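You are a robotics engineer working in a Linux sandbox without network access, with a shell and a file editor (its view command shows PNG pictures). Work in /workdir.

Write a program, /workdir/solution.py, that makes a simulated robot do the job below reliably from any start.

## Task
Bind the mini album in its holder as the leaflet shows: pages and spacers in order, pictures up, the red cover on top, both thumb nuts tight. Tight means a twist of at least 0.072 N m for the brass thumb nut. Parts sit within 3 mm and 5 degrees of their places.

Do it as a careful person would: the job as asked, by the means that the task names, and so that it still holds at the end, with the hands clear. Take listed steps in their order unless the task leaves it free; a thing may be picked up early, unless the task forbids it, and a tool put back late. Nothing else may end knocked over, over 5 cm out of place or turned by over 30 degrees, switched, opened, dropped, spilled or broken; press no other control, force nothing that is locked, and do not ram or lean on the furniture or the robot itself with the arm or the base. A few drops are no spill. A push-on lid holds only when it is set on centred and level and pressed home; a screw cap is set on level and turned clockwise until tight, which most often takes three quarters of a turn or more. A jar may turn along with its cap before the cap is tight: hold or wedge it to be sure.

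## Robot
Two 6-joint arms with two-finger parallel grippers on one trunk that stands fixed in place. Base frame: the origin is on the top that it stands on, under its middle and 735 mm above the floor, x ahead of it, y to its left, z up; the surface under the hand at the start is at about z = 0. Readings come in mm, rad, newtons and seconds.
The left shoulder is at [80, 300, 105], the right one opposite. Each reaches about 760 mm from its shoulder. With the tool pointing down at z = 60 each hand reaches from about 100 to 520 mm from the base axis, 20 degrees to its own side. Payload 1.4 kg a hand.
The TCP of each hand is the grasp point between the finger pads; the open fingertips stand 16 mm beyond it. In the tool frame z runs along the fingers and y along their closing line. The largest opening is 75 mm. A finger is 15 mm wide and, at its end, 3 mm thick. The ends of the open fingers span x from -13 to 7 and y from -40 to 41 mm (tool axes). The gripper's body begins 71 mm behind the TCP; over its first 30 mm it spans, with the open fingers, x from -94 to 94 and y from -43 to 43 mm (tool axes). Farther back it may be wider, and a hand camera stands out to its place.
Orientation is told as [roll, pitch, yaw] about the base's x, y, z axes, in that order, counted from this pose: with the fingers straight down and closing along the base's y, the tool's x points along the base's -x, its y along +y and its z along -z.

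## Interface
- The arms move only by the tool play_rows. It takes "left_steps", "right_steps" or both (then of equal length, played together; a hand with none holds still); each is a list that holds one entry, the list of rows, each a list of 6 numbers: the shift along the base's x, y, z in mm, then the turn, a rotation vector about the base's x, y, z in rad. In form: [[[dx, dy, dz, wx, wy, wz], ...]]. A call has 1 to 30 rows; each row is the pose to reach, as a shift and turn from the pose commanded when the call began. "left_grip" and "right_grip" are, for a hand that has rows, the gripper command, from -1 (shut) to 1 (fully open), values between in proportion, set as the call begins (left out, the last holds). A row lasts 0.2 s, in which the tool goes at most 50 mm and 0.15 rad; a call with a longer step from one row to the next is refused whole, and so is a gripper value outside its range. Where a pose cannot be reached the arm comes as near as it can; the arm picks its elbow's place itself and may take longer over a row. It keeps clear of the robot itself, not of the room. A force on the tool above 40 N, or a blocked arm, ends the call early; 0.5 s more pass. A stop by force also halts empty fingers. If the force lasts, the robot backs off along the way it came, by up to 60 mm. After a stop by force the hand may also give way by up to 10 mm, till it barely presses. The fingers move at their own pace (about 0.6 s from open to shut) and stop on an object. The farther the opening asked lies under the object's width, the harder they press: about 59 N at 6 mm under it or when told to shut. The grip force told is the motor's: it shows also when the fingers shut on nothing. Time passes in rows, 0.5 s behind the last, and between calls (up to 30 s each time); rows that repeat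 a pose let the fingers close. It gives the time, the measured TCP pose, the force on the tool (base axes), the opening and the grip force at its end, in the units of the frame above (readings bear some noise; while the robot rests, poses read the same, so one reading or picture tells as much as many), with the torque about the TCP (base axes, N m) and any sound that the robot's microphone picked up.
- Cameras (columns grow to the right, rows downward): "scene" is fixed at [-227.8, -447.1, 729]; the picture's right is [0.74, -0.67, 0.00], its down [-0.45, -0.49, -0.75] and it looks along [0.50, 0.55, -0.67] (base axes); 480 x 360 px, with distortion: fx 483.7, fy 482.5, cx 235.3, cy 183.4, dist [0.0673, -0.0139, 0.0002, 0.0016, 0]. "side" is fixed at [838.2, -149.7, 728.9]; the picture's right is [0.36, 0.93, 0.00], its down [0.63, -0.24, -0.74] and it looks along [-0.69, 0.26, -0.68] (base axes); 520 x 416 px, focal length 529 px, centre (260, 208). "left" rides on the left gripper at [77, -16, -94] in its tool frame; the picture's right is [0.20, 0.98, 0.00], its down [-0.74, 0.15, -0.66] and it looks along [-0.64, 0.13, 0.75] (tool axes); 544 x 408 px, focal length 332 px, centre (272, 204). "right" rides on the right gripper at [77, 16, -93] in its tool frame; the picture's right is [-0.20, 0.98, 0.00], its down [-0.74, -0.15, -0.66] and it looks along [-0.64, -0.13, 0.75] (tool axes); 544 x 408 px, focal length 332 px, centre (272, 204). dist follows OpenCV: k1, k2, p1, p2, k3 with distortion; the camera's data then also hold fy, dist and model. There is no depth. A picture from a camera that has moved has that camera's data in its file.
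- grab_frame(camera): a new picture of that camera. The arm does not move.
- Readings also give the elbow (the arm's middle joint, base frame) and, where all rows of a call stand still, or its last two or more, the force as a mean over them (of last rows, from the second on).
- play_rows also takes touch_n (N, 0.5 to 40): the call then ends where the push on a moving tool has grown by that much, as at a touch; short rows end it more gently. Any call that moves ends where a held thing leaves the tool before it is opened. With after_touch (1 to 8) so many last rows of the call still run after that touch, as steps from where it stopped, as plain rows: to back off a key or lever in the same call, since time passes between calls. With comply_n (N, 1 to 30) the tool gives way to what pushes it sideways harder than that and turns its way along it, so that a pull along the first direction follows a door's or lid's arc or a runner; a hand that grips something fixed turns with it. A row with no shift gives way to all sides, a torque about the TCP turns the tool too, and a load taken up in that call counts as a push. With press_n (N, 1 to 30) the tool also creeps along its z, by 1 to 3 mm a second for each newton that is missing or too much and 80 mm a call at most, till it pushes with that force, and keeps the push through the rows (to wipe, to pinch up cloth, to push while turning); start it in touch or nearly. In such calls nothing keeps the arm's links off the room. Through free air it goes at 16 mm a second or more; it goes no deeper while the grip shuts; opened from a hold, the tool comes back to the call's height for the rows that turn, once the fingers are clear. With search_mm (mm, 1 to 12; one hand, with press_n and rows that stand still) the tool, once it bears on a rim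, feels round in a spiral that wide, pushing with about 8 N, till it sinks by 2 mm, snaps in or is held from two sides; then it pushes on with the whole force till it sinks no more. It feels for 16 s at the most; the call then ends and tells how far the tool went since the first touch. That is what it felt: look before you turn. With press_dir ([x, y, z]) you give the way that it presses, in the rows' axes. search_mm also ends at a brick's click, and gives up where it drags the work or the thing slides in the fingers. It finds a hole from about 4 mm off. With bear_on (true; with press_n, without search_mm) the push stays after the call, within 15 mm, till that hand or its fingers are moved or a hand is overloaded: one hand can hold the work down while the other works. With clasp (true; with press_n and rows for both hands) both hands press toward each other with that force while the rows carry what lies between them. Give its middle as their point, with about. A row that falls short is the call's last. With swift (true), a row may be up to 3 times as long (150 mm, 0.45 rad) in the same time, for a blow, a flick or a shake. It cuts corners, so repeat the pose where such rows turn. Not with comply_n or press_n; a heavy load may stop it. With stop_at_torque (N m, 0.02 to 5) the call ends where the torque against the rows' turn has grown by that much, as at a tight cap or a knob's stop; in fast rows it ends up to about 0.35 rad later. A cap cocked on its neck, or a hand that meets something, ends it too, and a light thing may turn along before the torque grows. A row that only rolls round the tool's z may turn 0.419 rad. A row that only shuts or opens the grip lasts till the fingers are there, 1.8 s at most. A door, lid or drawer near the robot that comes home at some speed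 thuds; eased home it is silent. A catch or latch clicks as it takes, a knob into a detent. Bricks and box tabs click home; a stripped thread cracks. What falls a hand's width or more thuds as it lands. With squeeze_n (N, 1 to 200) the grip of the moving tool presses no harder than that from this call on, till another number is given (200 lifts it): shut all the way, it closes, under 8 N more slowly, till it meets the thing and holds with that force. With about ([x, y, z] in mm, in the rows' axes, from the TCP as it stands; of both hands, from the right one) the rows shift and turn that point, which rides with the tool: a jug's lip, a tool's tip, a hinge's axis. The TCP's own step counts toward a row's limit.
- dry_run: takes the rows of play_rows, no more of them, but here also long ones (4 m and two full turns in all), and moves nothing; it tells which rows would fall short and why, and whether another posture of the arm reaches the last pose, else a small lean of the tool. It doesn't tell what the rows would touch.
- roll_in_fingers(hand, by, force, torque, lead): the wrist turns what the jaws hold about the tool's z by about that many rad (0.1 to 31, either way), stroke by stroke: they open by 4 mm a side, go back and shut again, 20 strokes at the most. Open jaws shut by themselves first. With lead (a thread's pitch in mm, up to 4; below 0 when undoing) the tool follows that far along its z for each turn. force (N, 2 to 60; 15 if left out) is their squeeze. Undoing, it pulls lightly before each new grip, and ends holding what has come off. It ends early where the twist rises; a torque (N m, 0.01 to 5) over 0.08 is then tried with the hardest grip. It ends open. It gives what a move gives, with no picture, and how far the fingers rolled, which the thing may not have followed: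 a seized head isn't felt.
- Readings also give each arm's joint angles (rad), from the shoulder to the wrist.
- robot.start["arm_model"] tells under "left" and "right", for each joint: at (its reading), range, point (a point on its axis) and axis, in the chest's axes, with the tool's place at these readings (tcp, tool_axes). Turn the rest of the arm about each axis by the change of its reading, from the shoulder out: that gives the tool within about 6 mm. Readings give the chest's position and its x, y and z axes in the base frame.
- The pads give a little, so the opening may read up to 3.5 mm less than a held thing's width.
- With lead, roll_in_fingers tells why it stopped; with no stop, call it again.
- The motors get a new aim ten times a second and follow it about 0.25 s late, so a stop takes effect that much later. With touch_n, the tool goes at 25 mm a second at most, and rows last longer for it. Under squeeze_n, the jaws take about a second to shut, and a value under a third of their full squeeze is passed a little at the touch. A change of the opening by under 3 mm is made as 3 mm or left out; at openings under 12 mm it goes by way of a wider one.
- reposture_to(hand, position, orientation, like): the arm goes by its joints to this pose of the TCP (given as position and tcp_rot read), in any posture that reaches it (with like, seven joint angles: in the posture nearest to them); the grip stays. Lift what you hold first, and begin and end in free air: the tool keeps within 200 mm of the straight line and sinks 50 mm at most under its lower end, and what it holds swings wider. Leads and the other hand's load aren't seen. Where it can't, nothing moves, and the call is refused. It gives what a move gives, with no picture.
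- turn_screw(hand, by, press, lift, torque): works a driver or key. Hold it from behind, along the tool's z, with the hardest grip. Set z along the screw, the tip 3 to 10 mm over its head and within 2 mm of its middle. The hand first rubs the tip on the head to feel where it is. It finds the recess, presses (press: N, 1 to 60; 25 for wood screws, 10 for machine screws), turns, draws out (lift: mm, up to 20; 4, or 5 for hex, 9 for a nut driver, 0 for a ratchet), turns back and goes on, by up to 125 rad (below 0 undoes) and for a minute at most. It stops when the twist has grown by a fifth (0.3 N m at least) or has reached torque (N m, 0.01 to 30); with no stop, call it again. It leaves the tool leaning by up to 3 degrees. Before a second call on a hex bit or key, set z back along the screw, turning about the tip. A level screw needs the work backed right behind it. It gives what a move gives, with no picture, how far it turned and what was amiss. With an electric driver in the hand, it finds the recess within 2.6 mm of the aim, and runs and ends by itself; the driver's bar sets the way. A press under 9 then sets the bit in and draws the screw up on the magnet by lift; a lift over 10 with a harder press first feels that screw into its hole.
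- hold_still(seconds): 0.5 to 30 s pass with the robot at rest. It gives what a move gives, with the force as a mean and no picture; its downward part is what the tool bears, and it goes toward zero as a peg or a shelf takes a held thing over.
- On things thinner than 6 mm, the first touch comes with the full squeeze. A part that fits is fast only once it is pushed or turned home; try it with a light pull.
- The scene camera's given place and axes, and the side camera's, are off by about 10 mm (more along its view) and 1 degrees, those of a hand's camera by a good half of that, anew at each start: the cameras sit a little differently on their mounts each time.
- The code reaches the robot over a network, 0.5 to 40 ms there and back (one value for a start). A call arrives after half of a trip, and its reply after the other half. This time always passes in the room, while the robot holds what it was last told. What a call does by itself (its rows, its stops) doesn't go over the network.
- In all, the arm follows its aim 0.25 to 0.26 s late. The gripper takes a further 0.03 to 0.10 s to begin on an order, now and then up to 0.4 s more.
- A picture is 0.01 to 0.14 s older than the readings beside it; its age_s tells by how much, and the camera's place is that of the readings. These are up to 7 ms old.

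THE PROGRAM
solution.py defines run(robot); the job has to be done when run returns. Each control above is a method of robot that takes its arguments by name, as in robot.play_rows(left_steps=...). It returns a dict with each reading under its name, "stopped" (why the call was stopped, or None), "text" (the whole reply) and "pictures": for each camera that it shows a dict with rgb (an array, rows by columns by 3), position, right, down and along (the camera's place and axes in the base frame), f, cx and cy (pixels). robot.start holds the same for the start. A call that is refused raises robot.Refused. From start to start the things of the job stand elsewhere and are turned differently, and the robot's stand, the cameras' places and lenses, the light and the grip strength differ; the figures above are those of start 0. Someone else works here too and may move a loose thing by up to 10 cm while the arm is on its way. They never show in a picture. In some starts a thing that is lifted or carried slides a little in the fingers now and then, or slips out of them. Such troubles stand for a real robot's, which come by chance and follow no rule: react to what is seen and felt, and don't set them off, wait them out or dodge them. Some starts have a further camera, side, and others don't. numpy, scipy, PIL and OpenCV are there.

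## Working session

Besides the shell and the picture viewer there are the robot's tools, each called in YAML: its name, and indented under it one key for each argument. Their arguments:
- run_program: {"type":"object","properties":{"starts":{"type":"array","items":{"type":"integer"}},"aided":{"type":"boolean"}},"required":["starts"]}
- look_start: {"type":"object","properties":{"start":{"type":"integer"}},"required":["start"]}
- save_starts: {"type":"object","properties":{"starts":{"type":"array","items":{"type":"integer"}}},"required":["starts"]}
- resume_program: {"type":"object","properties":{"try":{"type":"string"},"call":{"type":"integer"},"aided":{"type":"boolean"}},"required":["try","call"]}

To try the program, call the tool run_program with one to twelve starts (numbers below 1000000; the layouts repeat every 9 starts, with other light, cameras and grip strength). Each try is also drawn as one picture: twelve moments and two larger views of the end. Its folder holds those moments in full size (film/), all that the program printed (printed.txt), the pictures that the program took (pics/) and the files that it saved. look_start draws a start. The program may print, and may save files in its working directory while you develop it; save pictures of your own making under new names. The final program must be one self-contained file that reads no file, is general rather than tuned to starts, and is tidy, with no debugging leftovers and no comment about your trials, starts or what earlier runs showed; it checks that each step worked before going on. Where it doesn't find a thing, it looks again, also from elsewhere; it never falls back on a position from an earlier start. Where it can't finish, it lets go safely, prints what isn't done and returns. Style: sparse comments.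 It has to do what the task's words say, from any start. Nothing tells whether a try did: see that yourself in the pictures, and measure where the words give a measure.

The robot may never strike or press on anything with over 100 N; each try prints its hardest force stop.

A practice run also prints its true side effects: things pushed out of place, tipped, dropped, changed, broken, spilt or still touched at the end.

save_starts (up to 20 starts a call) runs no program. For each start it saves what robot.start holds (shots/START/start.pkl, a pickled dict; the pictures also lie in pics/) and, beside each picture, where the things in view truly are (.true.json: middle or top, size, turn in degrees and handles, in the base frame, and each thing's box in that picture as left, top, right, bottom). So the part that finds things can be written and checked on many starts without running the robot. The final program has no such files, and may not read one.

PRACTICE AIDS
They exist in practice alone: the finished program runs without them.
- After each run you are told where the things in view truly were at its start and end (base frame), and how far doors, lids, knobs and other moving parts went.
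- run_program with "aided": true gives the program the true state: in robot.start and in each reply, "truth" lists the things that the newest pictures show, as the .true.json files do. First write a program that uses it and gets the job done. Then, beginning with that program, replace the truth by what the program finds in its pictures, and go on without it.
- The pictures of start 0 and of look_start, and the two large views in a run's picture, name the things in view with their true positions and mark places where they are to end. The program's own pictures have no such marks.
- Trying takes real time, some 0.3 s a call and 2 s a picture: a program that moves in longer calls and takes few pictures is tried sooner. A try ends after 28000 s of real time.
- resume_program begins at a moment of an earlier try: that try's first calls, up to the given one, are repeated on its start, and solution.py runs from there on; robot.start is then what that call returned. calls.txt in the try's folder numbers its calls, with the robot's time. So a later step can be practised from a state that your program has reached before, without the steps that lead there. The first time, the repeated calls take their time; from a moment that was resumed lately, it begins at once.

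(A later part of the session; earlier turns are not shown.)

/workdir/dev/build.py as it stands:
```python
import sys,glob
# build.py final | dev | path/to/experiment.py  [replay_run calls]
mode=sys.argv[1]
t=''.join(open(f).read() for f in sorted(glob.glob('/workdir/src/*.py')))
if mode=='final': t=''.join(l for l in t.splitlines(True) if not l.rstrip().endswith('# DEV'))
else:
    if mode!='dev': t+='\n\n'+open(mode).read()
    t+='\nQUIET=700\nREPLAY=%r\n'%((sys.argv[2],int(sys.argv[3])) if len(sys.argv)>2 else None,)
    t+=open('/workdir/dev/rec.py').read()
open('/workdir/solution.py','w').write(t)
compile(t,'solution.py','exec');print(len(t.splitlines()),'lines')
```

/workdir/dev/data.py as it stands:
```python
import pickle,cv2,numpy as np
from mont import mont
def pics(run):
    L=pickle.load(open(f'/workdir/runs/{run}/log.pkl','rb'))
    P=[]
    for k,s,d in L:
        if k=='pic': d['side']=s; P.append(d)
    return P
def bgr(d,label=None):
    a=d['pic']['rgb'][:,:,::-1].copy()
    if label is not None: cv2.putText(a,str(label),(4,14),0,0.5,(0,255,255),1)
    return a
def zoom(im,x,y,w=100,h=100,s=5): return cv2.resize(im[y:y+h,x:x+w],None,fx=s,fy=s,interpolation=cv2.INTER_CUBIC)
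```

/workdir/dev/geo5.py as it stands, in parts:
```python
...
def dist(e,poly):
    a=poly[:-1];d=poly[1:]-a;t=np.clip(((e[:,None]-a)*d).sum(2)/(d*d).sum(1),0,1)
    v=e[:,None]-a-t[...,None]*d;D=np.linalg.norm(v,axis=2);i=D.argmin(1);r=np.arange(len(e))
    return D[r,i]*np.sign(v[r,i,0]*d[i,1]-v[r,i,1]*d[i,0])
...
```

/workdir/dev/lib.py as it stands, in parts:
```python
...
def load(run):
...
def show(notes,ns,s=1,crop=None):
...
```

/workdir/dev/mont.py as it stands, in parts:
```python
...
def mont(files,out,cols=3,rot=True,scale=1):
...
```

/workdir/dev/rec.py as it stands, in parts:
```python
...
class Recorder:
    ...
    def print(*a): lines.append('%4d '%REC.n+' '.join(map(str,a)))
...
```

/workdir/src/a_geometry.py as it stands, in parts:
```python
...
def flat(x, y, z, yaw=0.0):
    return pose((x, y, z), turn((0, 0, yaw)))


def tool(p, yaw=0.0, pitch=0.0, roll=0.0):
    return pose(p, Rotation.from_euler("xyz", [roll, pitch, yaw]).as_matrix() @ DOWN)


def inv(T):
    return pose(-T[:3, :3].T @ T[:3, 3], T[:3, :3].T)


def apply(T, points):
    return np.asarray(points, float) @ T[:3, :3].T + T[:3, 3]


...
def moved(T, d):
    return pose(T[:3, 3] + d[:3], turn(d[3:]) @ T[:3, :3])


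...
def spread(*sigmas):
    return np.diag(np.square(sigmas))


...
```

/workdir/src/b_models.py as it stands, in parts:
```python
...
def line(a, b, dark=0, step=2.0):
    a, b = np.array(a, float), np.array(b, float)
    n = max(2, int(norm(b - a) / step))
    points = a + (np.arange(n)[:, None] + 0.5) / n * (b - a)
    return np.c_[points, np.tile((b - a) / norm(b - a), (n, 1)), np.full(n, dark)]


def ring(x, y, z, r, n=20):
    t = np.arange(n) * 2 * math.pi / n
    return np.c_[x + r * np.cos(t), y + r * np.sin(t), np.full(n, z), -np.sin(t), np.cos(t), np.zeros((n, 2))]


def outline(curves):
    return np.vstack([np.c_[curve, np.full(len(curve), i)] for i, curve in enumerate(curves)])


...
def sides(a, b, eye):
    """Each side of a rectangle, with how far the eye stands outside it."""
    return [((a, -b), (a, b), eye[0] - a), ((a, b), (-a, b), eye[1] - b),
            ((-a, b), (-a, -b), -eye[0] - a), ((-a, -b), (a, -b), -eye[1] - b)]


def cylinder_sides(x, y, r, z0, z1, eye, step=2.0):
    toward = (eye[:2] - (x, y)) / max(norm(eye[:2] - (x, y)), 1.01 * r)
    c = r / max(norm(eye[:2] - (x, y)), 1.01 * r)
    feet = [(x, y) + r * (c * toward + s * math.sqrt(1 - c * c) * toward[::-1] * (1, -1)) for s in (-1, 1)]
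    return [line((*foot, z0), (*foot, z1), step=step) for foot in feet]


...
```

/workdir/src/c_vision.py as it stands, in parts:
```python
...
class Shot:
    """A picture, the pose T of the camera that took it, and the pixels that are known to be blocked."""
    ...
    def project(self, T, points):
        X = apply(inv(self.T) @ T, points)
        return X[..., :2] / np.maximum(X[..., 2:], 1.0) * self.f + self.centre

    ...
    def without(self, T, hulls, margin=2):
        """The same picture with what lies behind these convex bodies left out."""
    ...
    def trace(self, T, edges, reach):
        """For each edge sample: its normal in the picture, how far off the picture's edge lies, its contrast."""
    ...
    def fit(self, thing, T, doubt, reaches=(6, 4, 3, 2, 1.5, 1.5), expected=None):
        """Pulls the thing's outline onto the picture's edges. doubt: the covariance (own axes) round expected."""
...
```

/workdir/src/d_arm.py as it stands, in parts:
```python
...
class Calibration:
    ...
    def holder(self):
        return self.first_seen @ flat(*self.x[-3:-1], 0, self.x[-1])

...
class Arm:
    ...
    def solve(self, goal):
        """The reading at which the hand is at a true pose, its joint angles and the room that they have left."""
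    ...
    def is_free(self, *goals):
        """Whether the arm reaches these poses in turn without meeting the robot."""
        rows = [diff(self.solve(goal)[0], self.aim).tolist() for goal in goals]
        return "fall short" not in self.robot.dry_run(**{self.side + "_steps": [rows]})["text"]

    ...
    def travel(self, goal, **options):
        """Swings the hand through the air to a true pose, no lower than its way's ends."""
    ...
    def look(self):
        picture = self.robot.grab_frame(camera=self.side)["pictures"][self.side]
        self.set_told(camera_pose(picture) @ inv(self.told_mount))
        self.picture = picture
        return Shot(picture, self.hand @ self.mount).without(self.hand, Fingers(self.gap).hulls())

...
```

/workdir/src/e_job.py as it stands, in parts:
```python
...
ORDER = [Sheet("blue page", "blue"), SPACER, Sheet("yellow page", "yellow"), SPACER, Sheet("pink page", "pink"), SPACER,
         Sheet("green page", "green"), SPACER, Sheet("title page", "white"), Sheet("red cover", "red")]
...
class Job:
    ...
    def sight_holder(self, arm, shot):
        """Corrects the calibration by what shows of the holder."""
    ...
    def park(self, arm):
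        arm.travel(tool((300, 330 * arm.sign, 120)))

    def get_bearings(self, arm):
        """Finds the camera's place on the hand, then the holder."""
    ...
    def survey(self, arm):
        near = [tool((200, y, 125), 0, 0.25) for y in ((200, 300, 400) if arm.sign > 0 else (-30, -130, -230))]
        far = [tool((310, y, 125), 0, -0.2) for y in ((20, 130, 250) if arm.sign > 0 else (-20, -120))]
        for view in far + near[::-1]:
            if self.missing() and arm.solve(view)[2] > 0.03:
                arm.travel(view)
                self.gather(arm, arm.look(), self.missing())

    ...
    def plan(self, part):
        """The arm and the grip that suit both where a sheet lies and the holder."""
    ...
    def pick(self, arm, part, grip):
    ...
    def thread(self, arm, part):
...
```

View /workdir/tmp/a.png

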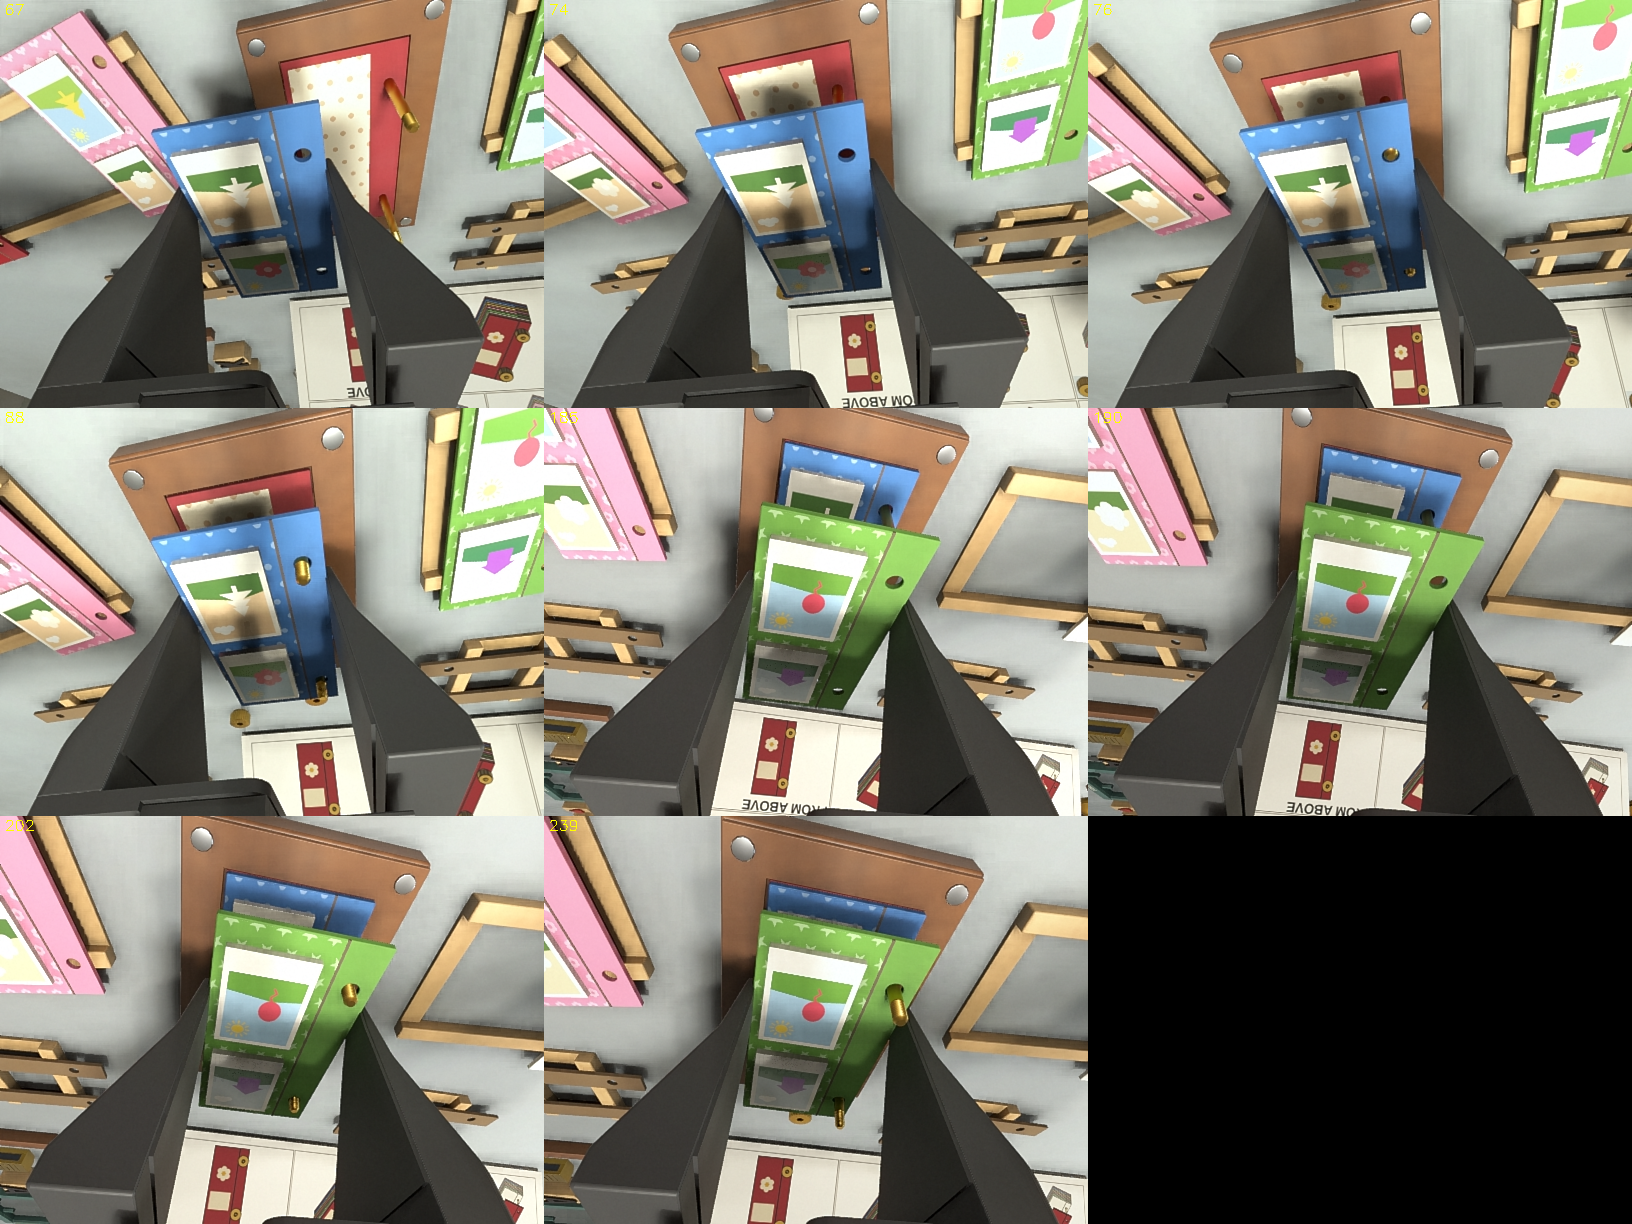

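```bash
cd /workdir
cat > dev/e_views.py <<'EOF'
def bind(s):
    for arm in s.arms: s.get_bearings(arm); s.survey(arm); s.park(arm)
    part=max((p for p in s.parts if p.thing is ORDER[0]),key=lambda p:p.merit); arm,grip=s.plan(part); s.pick(arm,part,grip); s.thread(arm,part)
    for arm in s.arms[::-1]:
        for x,y,z,yaw,pitch,roll in ((-20,0,75,0,0,0),(-10,20,65,0.2,0.2,0),(-40,-20,62,-0.3,-0.2,0),(0,0,75,0.6,0.1,0),(0,0,75,-0.6,0.1,0),(0,10,72,1.2,0.1,0),(0,10,72,-1.2,0.1,0),(-30,0,62,0,0.1,0.2),(-30,10,62,0,0.1,-0.2),(-60,0,62,0,-0.3,0),(10,10,70,0,0.35,0),(0,0,90,1.57,0.2,0),(0,0,90,-1.57,0.2,0)):
            g=s.calibration.holder@flat(0,0,0,yaw)@tool((x,y,z+5),0,pitch,roll)
            if arm.solve(g)[2]<0.03 or not arm.is_free(g): print('skip',x,y,z,yaw); continue
            arm.travel(g,grip=75); s.sight_holder(arm,arm.look())
        s.park(arm)
Job.bind=bind
EOF
python3 dev/build.py dev/e_views.py 010_start0 115
```

```text
976 lines
```

resume_program:
  try: "010_start0"
  call: 115
  aided: true

```text
start 0: the program ran to its end; ended at 247 s after 53 calls; force stops 0; side effects: none; picture: runs/012_start0/film.png
truly, at the start (base frame, mm): blue album page middle [227.0, -127.0, 12.0], turned -79.0 degrees; chipboard spacer middle [344.0, 234.0, 11.0], turned -1.0 degrees; yellow album page middle [203.0, 377.0, 12.0], turned -85.0 degrees; chipboard spacer middle [346.0, -73.0, 11.0], turned 4.0 degrees; pink album page middle [210.0, -41.0, 12.0], turned -79.0 degrees; chipboard spacer middle [390.0, 233.0, 11.0], turned -1.0 degrees; green album page middle [218.0, 202.0, 12.0], turned -85.0 degrees; chipboard spacer middle [392.0, -70.0, 11.0], turned 4.0 degrees; white title page middle [210.0, 289.0, 11.0],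 turned -85.0 degrees; album front cover middle [244.0, -214.0, 11.0], turned -79.0 degrees; brass thumb nut middle [369.0, 99.0, 6.0], turned -97.0 degrees; brass thumb nut middle [396.0, 29.0, 6.0], turned -103.0 degrees; spacer rest middle [367.0, 233.0, 5.0], turned -1.0 degrees; album leaflet middle [538.0, 226.0, 133.0], turned -92.0 degrees; letter t type block middle [549.0, -223.0, 12.0], turned 3.0 degrees; wood furniture strip middle [492.0, -155.0, 6.0], turned 90.0 degrees
truly, at the end (base frame, mm): blue album page middle [241.0, 86.0, 20.0], turned -90.0 degrees; chipboard spacer middle [344.0, 234.0, 11.0], turned -1.0 degrees; yellow album page middle [203.0, 377.0, 12.0], turned -85.0 degrees; chipboard spacer middle [346.0, -73.0, 11.0], turned 4.0 degrees; pink album page middle [210.0, -41.0, 12.0], turned -79.0 degrees; chipboard spacer middle [390.0, 233.0, 11.0], turned -1.0 degrees; green album page middle [218.0, 202.0, 12.0], turned -85.0 degrees; chipboard spacer middle [392.0, -70.0, 11.0], turned 4.0 degrees; white title page middle [210.0, 289.0, 11.0], turned -85.0 degrees; album front cover middle [244.0, -214.0, 11.0], turned -79.0 degrees; brass thumb nut middle [369.0, 99.0, 6.0], turned -97.0 degrees; brass thumb nut middle [396.0, 29.0, 6.0], turned -103.0 degrees; page rest middle [210.0, 289.0, 5.0], turned -85.0 degrees; spacer rest middle [367.0, 233.0, 5.0], turned -1.0 degrees; page rest middle [227.0, -127.0, 5.0], turned -79.0 degrees; album leaflet middle [538.0, 226.0, 133.0], turned -92.0 degrees
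 118 skip -10 20 65 0.2
 121 skip 0 0 75 0.6
 124 skip 0 10 72 1.2
 124 skip 0 10 72 -1.2
 127 skip -30 10 62 0
 130 skip 10 10 70 0
 130 skip 0 0 90 1.57
 130 skip 0 0 90 -1.57
 164 skip 0 0 90 1.57 
cpu 35
```

```bash
cd /workdir && cat > dev/r5.py <<'EOF'
from lib import *
L,N=load('012')
ns=[d['n'] for d in N if d['tag']=='holder' and d['n']>115]
print(ns)
mont(show(N,ns[:12]),'/workdir/tmp/a.png',3,False)
EOF
python3 dev/r5.py
```

```text
[118, 121, 124, 127, 130, 134, 137, 140, 143, 146, 149, 152, 155, 158, 161, 164, 167]
```

View /workdir/tmp/a.png

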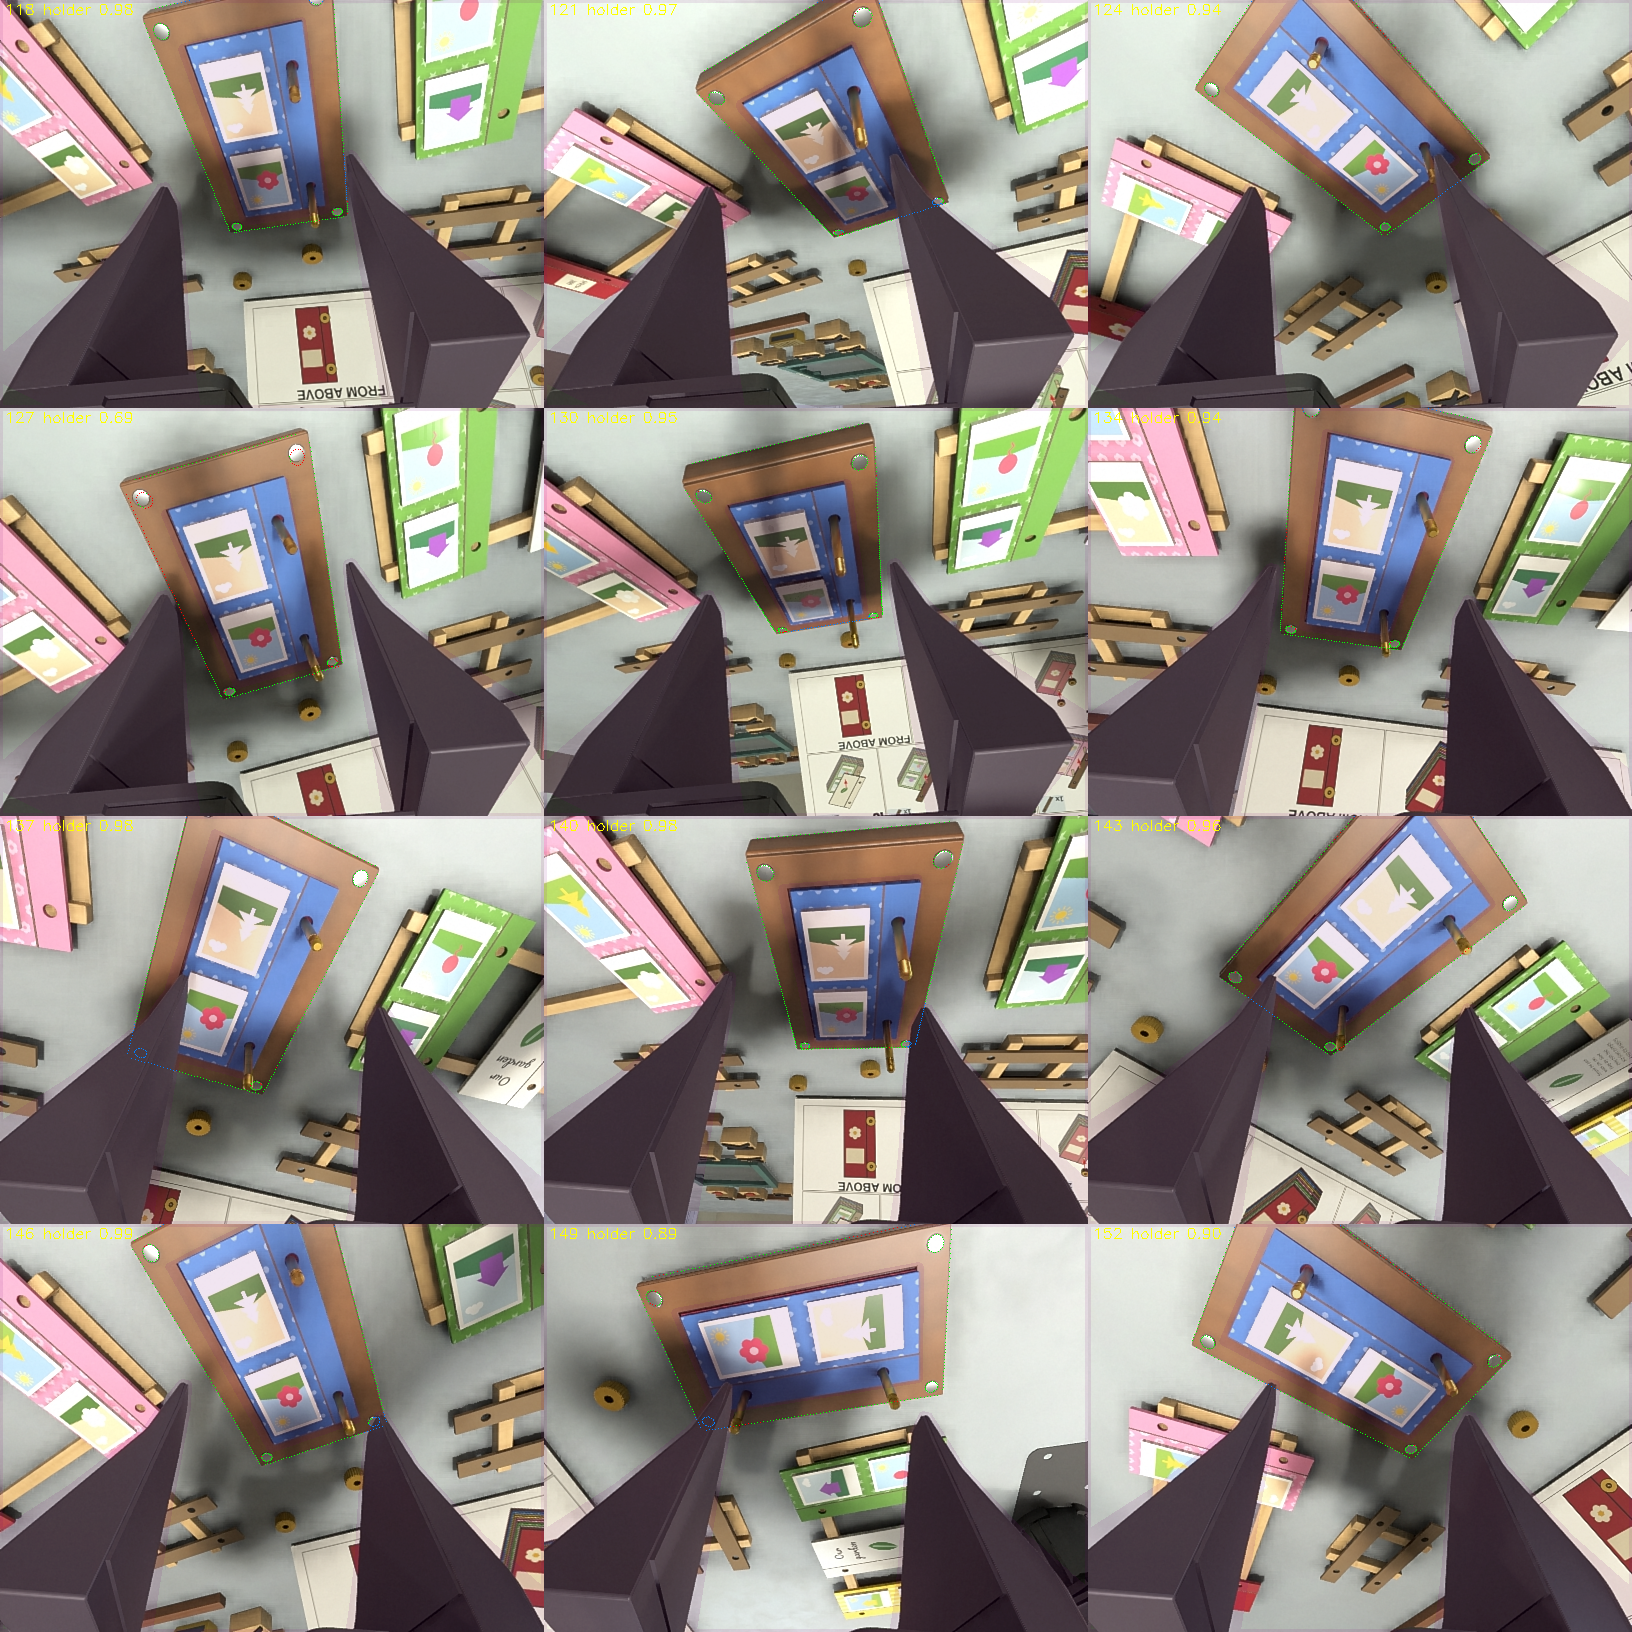

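```bash
cd /workdir && cat > dev/r6.py <<'EOF'
from lib import *
L,N=load('012')
D={d['n']:d for d in N if d['tag']=='holder'}
def crop(n,p,w=90,s=6):
    d=D[n];u=d['shot'].project(d['fit'].T,np.array([p],float))[0].round().astype(int)-w//2
    im=cv2.copyMakeBorder(d['pic']['rgb'][:,:,::-1],w,w,w,w,0)[u[1]+w:u[1]+2*w,u[0]+w:u[0]+2*w]
    return cv2.resize(im,None,fx=s,fy=s,interpolation=cv2.INTER_CUBIC)
mont([crop(130,(-68,-36,0)),crop(140,(-68,36,0)),crop(149,(62,-34,0)),crop(140,(-40,21,25)),crop(137,(-40,21,25)),crop(152,(-40,21,25))],'/workdir/tmp/a.png',3,True)
EOF
python3 dev/r6.py
```

```text
(no output)
```

View /workdir/tmp/a.png

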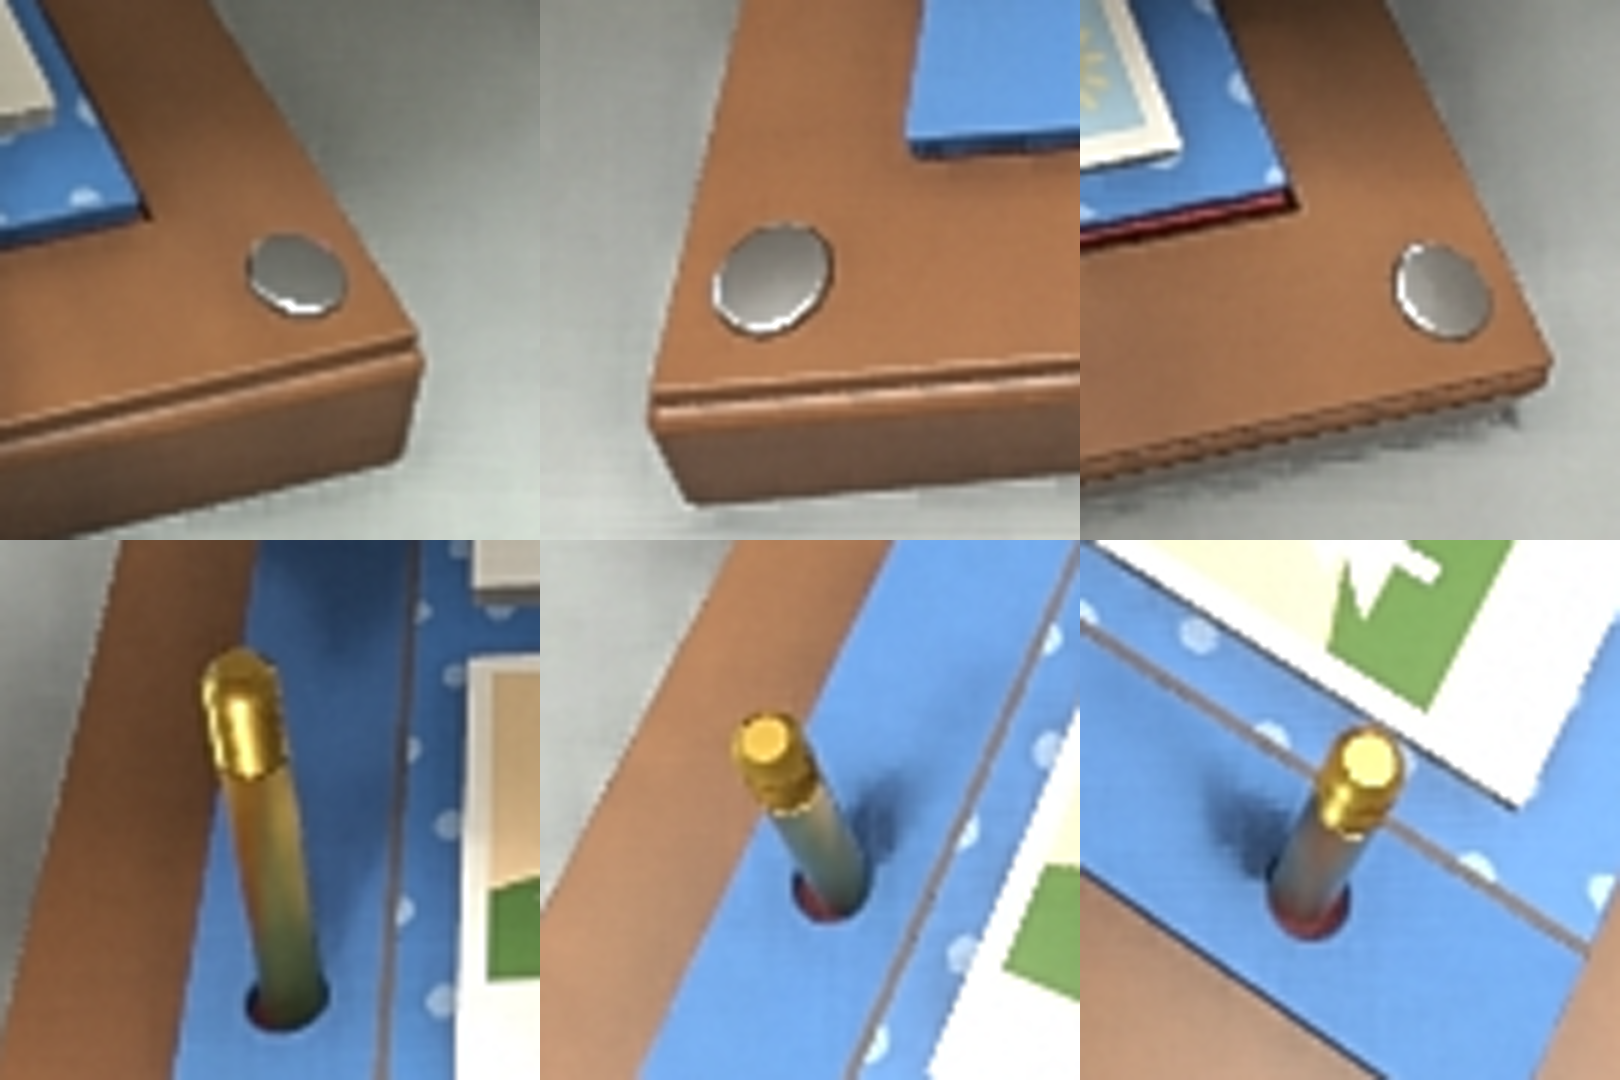

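```bash
cd /workdir && cat > dev/bundle.py <<'EOF'
from lib import *
L,N=load('012')
D=[d for d in N if d['tag']=='holder' and d['n']>=115]
P0=dict(a=76.,b=45.,o1=-.2,z1=-.8,o2=0.,z2=-4.,o3=0.,z3=-16.5,sx=68.8,sy=37.75,sz=0.,sr=3.59,px=-.5,py=.5,pw=0.,W=29.,cr=13.,zb=0.,ox=0.,oy=0.,ow=0.,sp=40.,pr=2.4,tz=40.,tr=1.5,f=1.,cx=0.,cy=0.)
FIX=set(sys.argv[1].split(',')) if len(sys.argv)>1 else set()
FIX|={'o2'}
keys=[k for k in P0 if k not in FIX]
def scene(p,eye,choice=None):
    cv=[];ch=[]
    prof=[(p['o1'],p['z1']),(p['o2'],p['z2']),(p['o3'],p['z3'])]
    for i,(_,_,out) in enumerate(sides(p['a'],p['b'],eye)):
        k=choice[i] if choice else int(np.argmax([(o-out)/(eye[2]-z) for o,z in prof]));ch.append(k)
        o,z=prof[k];A,B,_=sides(p['a']+o,p['b']+o,eye)[i]
        cv.append(line((*A,z),(*B,z),step=math.dist(A,B)/40.5)[2:-2])
    cv+=[ring(x*p['sx'],y*p['sy'],p['sz'],p['sr']) for x in(-1,1) for y in(-1,1)]
    def put(c,T): c=c.copy();c[:,:3]=apply(T,c[:,:3]);c[:,3:6]=c[:,3:6]@T[:3,:3].T;return c
    T=flat(p['px'],p['py'],3,p['pw'])
    for i,(A,B,out) in enumerate(sides(60,p['W'],eye)):
        vis=choice[4+i] if choice else (0 if out<-3 else 1 if out>50 else 2);ch.append(vis)
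        c=put(line((*A,0),(*B,0),step=math.dist(A,B)/30.5)[2:-2],T)
        cv.append(c if vis<2 else c[:1])
    cv.append(put(line((-56,p['cr'],0),(56,p['cr'],0),dark=1,step=4),T))
    T=flat(p['ox'],21+p['oy'],0,p['ow'])
    for x in(-1,1):
        c=apply(T,(x*p['sp'],0,0))
        cv+=cylinder_sides(c[0],c[1],p['pr'],10,28,eye,1.0)
        cv.append(ring(c[0],c[1],p['tz'],p['tr'],12))
    return outline(cv),ch
names=['h+x','h+y','h-x','h-y','s--','s-+','s+-','s++','p+x','p+y','p-x','p-y','crease','n1','n2','ntip','f1','f2','ftip']
p=dict(P0);cams=[]
for d in D:
    s=d['shot'];T=d['fit'].T
    f=s.fit(d['thing'],T,spread(3,3,3,.03,.03,.03));s.T=inv(f.T)@s.T
    s.free=Shot(d['pic'],s.T).without(np.eye(4),[]).free
    s.free=s.without(s.T@inv(np.eye(4)),[]).free
    s.free&=(cv2.dilate((s.image.max(2)<62).astype(np.uint8),np.ones((5,5)))==0)|(np.arange(408)[:,None]<130)
    s.f0,s.c0=s.f,s.centre.copy();cams.append(s)
def proj(s,p,T,X):
    X=apply(inv(T),X);return X[:,:2]/X[:,2:]*s.f0*p['f']+s.c0+(p['cx'],p['cy'])
for reach in(3,3,2,2,1.5,1.5,1.5,1.5):
    n=len(keys)+6*len(cams);A=np.zeros((n,n));g=np.zeros(n);res=[]
    for i,s in enumerate(cams):
        s.f,s.centre=s.f0*p['f'],s.c0+(p['cx'],p['cy'])
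        e,ch=scene(p,s.T[:3,3]);uv,nr,off,con,seen=s.trace(np.eye(4),e,reach)
        J=np.zeros((len(e),n))
        for j,k in enumerate(keys):
            q=dict(p);q[k]+=1e-4;J[:,j]=((proj(s,q,s.T,scene(q,s.T[:3,3],ch)[0][:,:3])-uv)*nr).sum(1)*1e4
        for j in range(6): J[:,len(keys)+6*i+j]=((proj(s,p,moved(s.T,np.eye(6)[j]*1e-5),e[:,:3])-uv)*nr).sum(1)*1e5
        w=np.clip(con/.1-.25,0,1)/(1+(off/(.4*reach))**2)**2/.3**2
        A+=J.T@(J*w[:,None]);g+=J.T@(w*off);res.append([np.average(off[e[:,7]==c],weights=w[e[:,7]==c]+1e-9) if w[e[:,7]==c].sum()>30 else np.nan for c in range(19)])
    for j,k in enumerate(keys): A[j,j]+=1/(.01 if k in('f','pw','ow') else 1.5)**2;g[j]+=(P0[k]-p[k])/(.01 if k in('f','pw','ow') else 1.5)**2
    x=np.linalg.solve(A,g)
    for j,k in enumerate(keys): p[k]+=x[j]
    for i,s in enumerate(cams): s.T=moved(s.T,x[len(keys)+6*i:][:6])
sd=np.sqrt(np.diag(np.linalg.inv(A)))
print(' '.join('%s=%.3f(%.2f)'%(k,p[k],sd[j]) for j,k in enumerate(keys)))
print(names);print(np.sqrt(np.nanmean(np.square(res),0)));print(np.nanmean(res,0))
EOF
python3 dev/bundle.py f,cx,cy,zb; python3 dev/bundle.py zb
```

```text
a=77.141(0.03) b=46.000(0.03) o1=-0.973(0.04) z1=-0.753(0.05) z2=-3.989(0.15) o3=-0.158(0.03) z3=-15.810(0.07) sx=69.210(0.02) sy=38.022(0.02) sz=0.312(0.03) sr=3.566(0.01) px=-0.979(0.02) py=1.038(0.01) pw=-0.001(0.00) W=28.934(0.01) cr=12.942(0.01) ox=-0.410(0.04) oy=0.360(0.02) ow=-0.001(0.00) sp=40.086(0.02) pr=2.402(0.01) tz=40.212(0.04) tr=1.503(0.01)
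['h+x', 'h+y', 'h-x', 'h-y', 's--', 's-+', 's+-', 's++', 'p+x', 'p+y', 'p-x', 'p-y', 'crease', 'n1', 'n2', 'ntip', 'f1', 'f2', 'ftip']
[0.08 0.04 0.03 0.06 0.12 0.08 0.24 0.23 0.17 0.04 0.07 0.12 0.07 0.08 0.06 0.1  0.2  0.15 0.13]
[-0.01  0.02 -0.   -0.01  0.08  0.04 -0.2  -0.16  0.   -0.   -0.   -0.01  0.01 -0.04  0.01 -0.02  0.16 -0.08  0.1 ]
a=77.126(0.03) b=45.983(0.03) o1=-0.924(0.04) z1=-0.785(0.05) z2=-3.890(0.16) o3=-0.149(0.03) z3=-15.750(0.07) sx=69.215(0.02) sy=38.002(0.02) sz=0.341(0.03) sr=3.558(0.01) px=-0.986(0.02) py=1.036(0.01) pw=-0.001(0.00) W=28.940(0.01) cr=12.940(0.01) ox=-0.417(0.04) oy=0.365(0.02) ow=-0.001(0.00) sp=40.101(0.02) pr=2.403(0.01) tz=40.232(0.04) tr=1.502(0.01) f=0.999(0.00) cx=0.262(0.15) cy=1.027(0.43)
['h+x', 'h+y', 'h-x', 'h-y', 's--', 's-+', 's+-', 's++', 'p+x', 'p+y', 'p-x', 'p-y', 'crease', 'n1', 'n2', 'ntip', 'f1', 'f2', 'ftip']
[0.08 0.04 0.03 0.06 0.12 0.07 0.23 0.21 0.14 0.03 0.06 0.12 0.07 0.08 0.06 0.1  0.2  0.16 0.13]
[-0.01  0.01  0.   -0.01  0.07  0.03 -0.18 -0.14  0.   -0.    0.   -0.01  0.01 -0.04  0.01 -0.02  0.16 -0.09  0.1 ]
```

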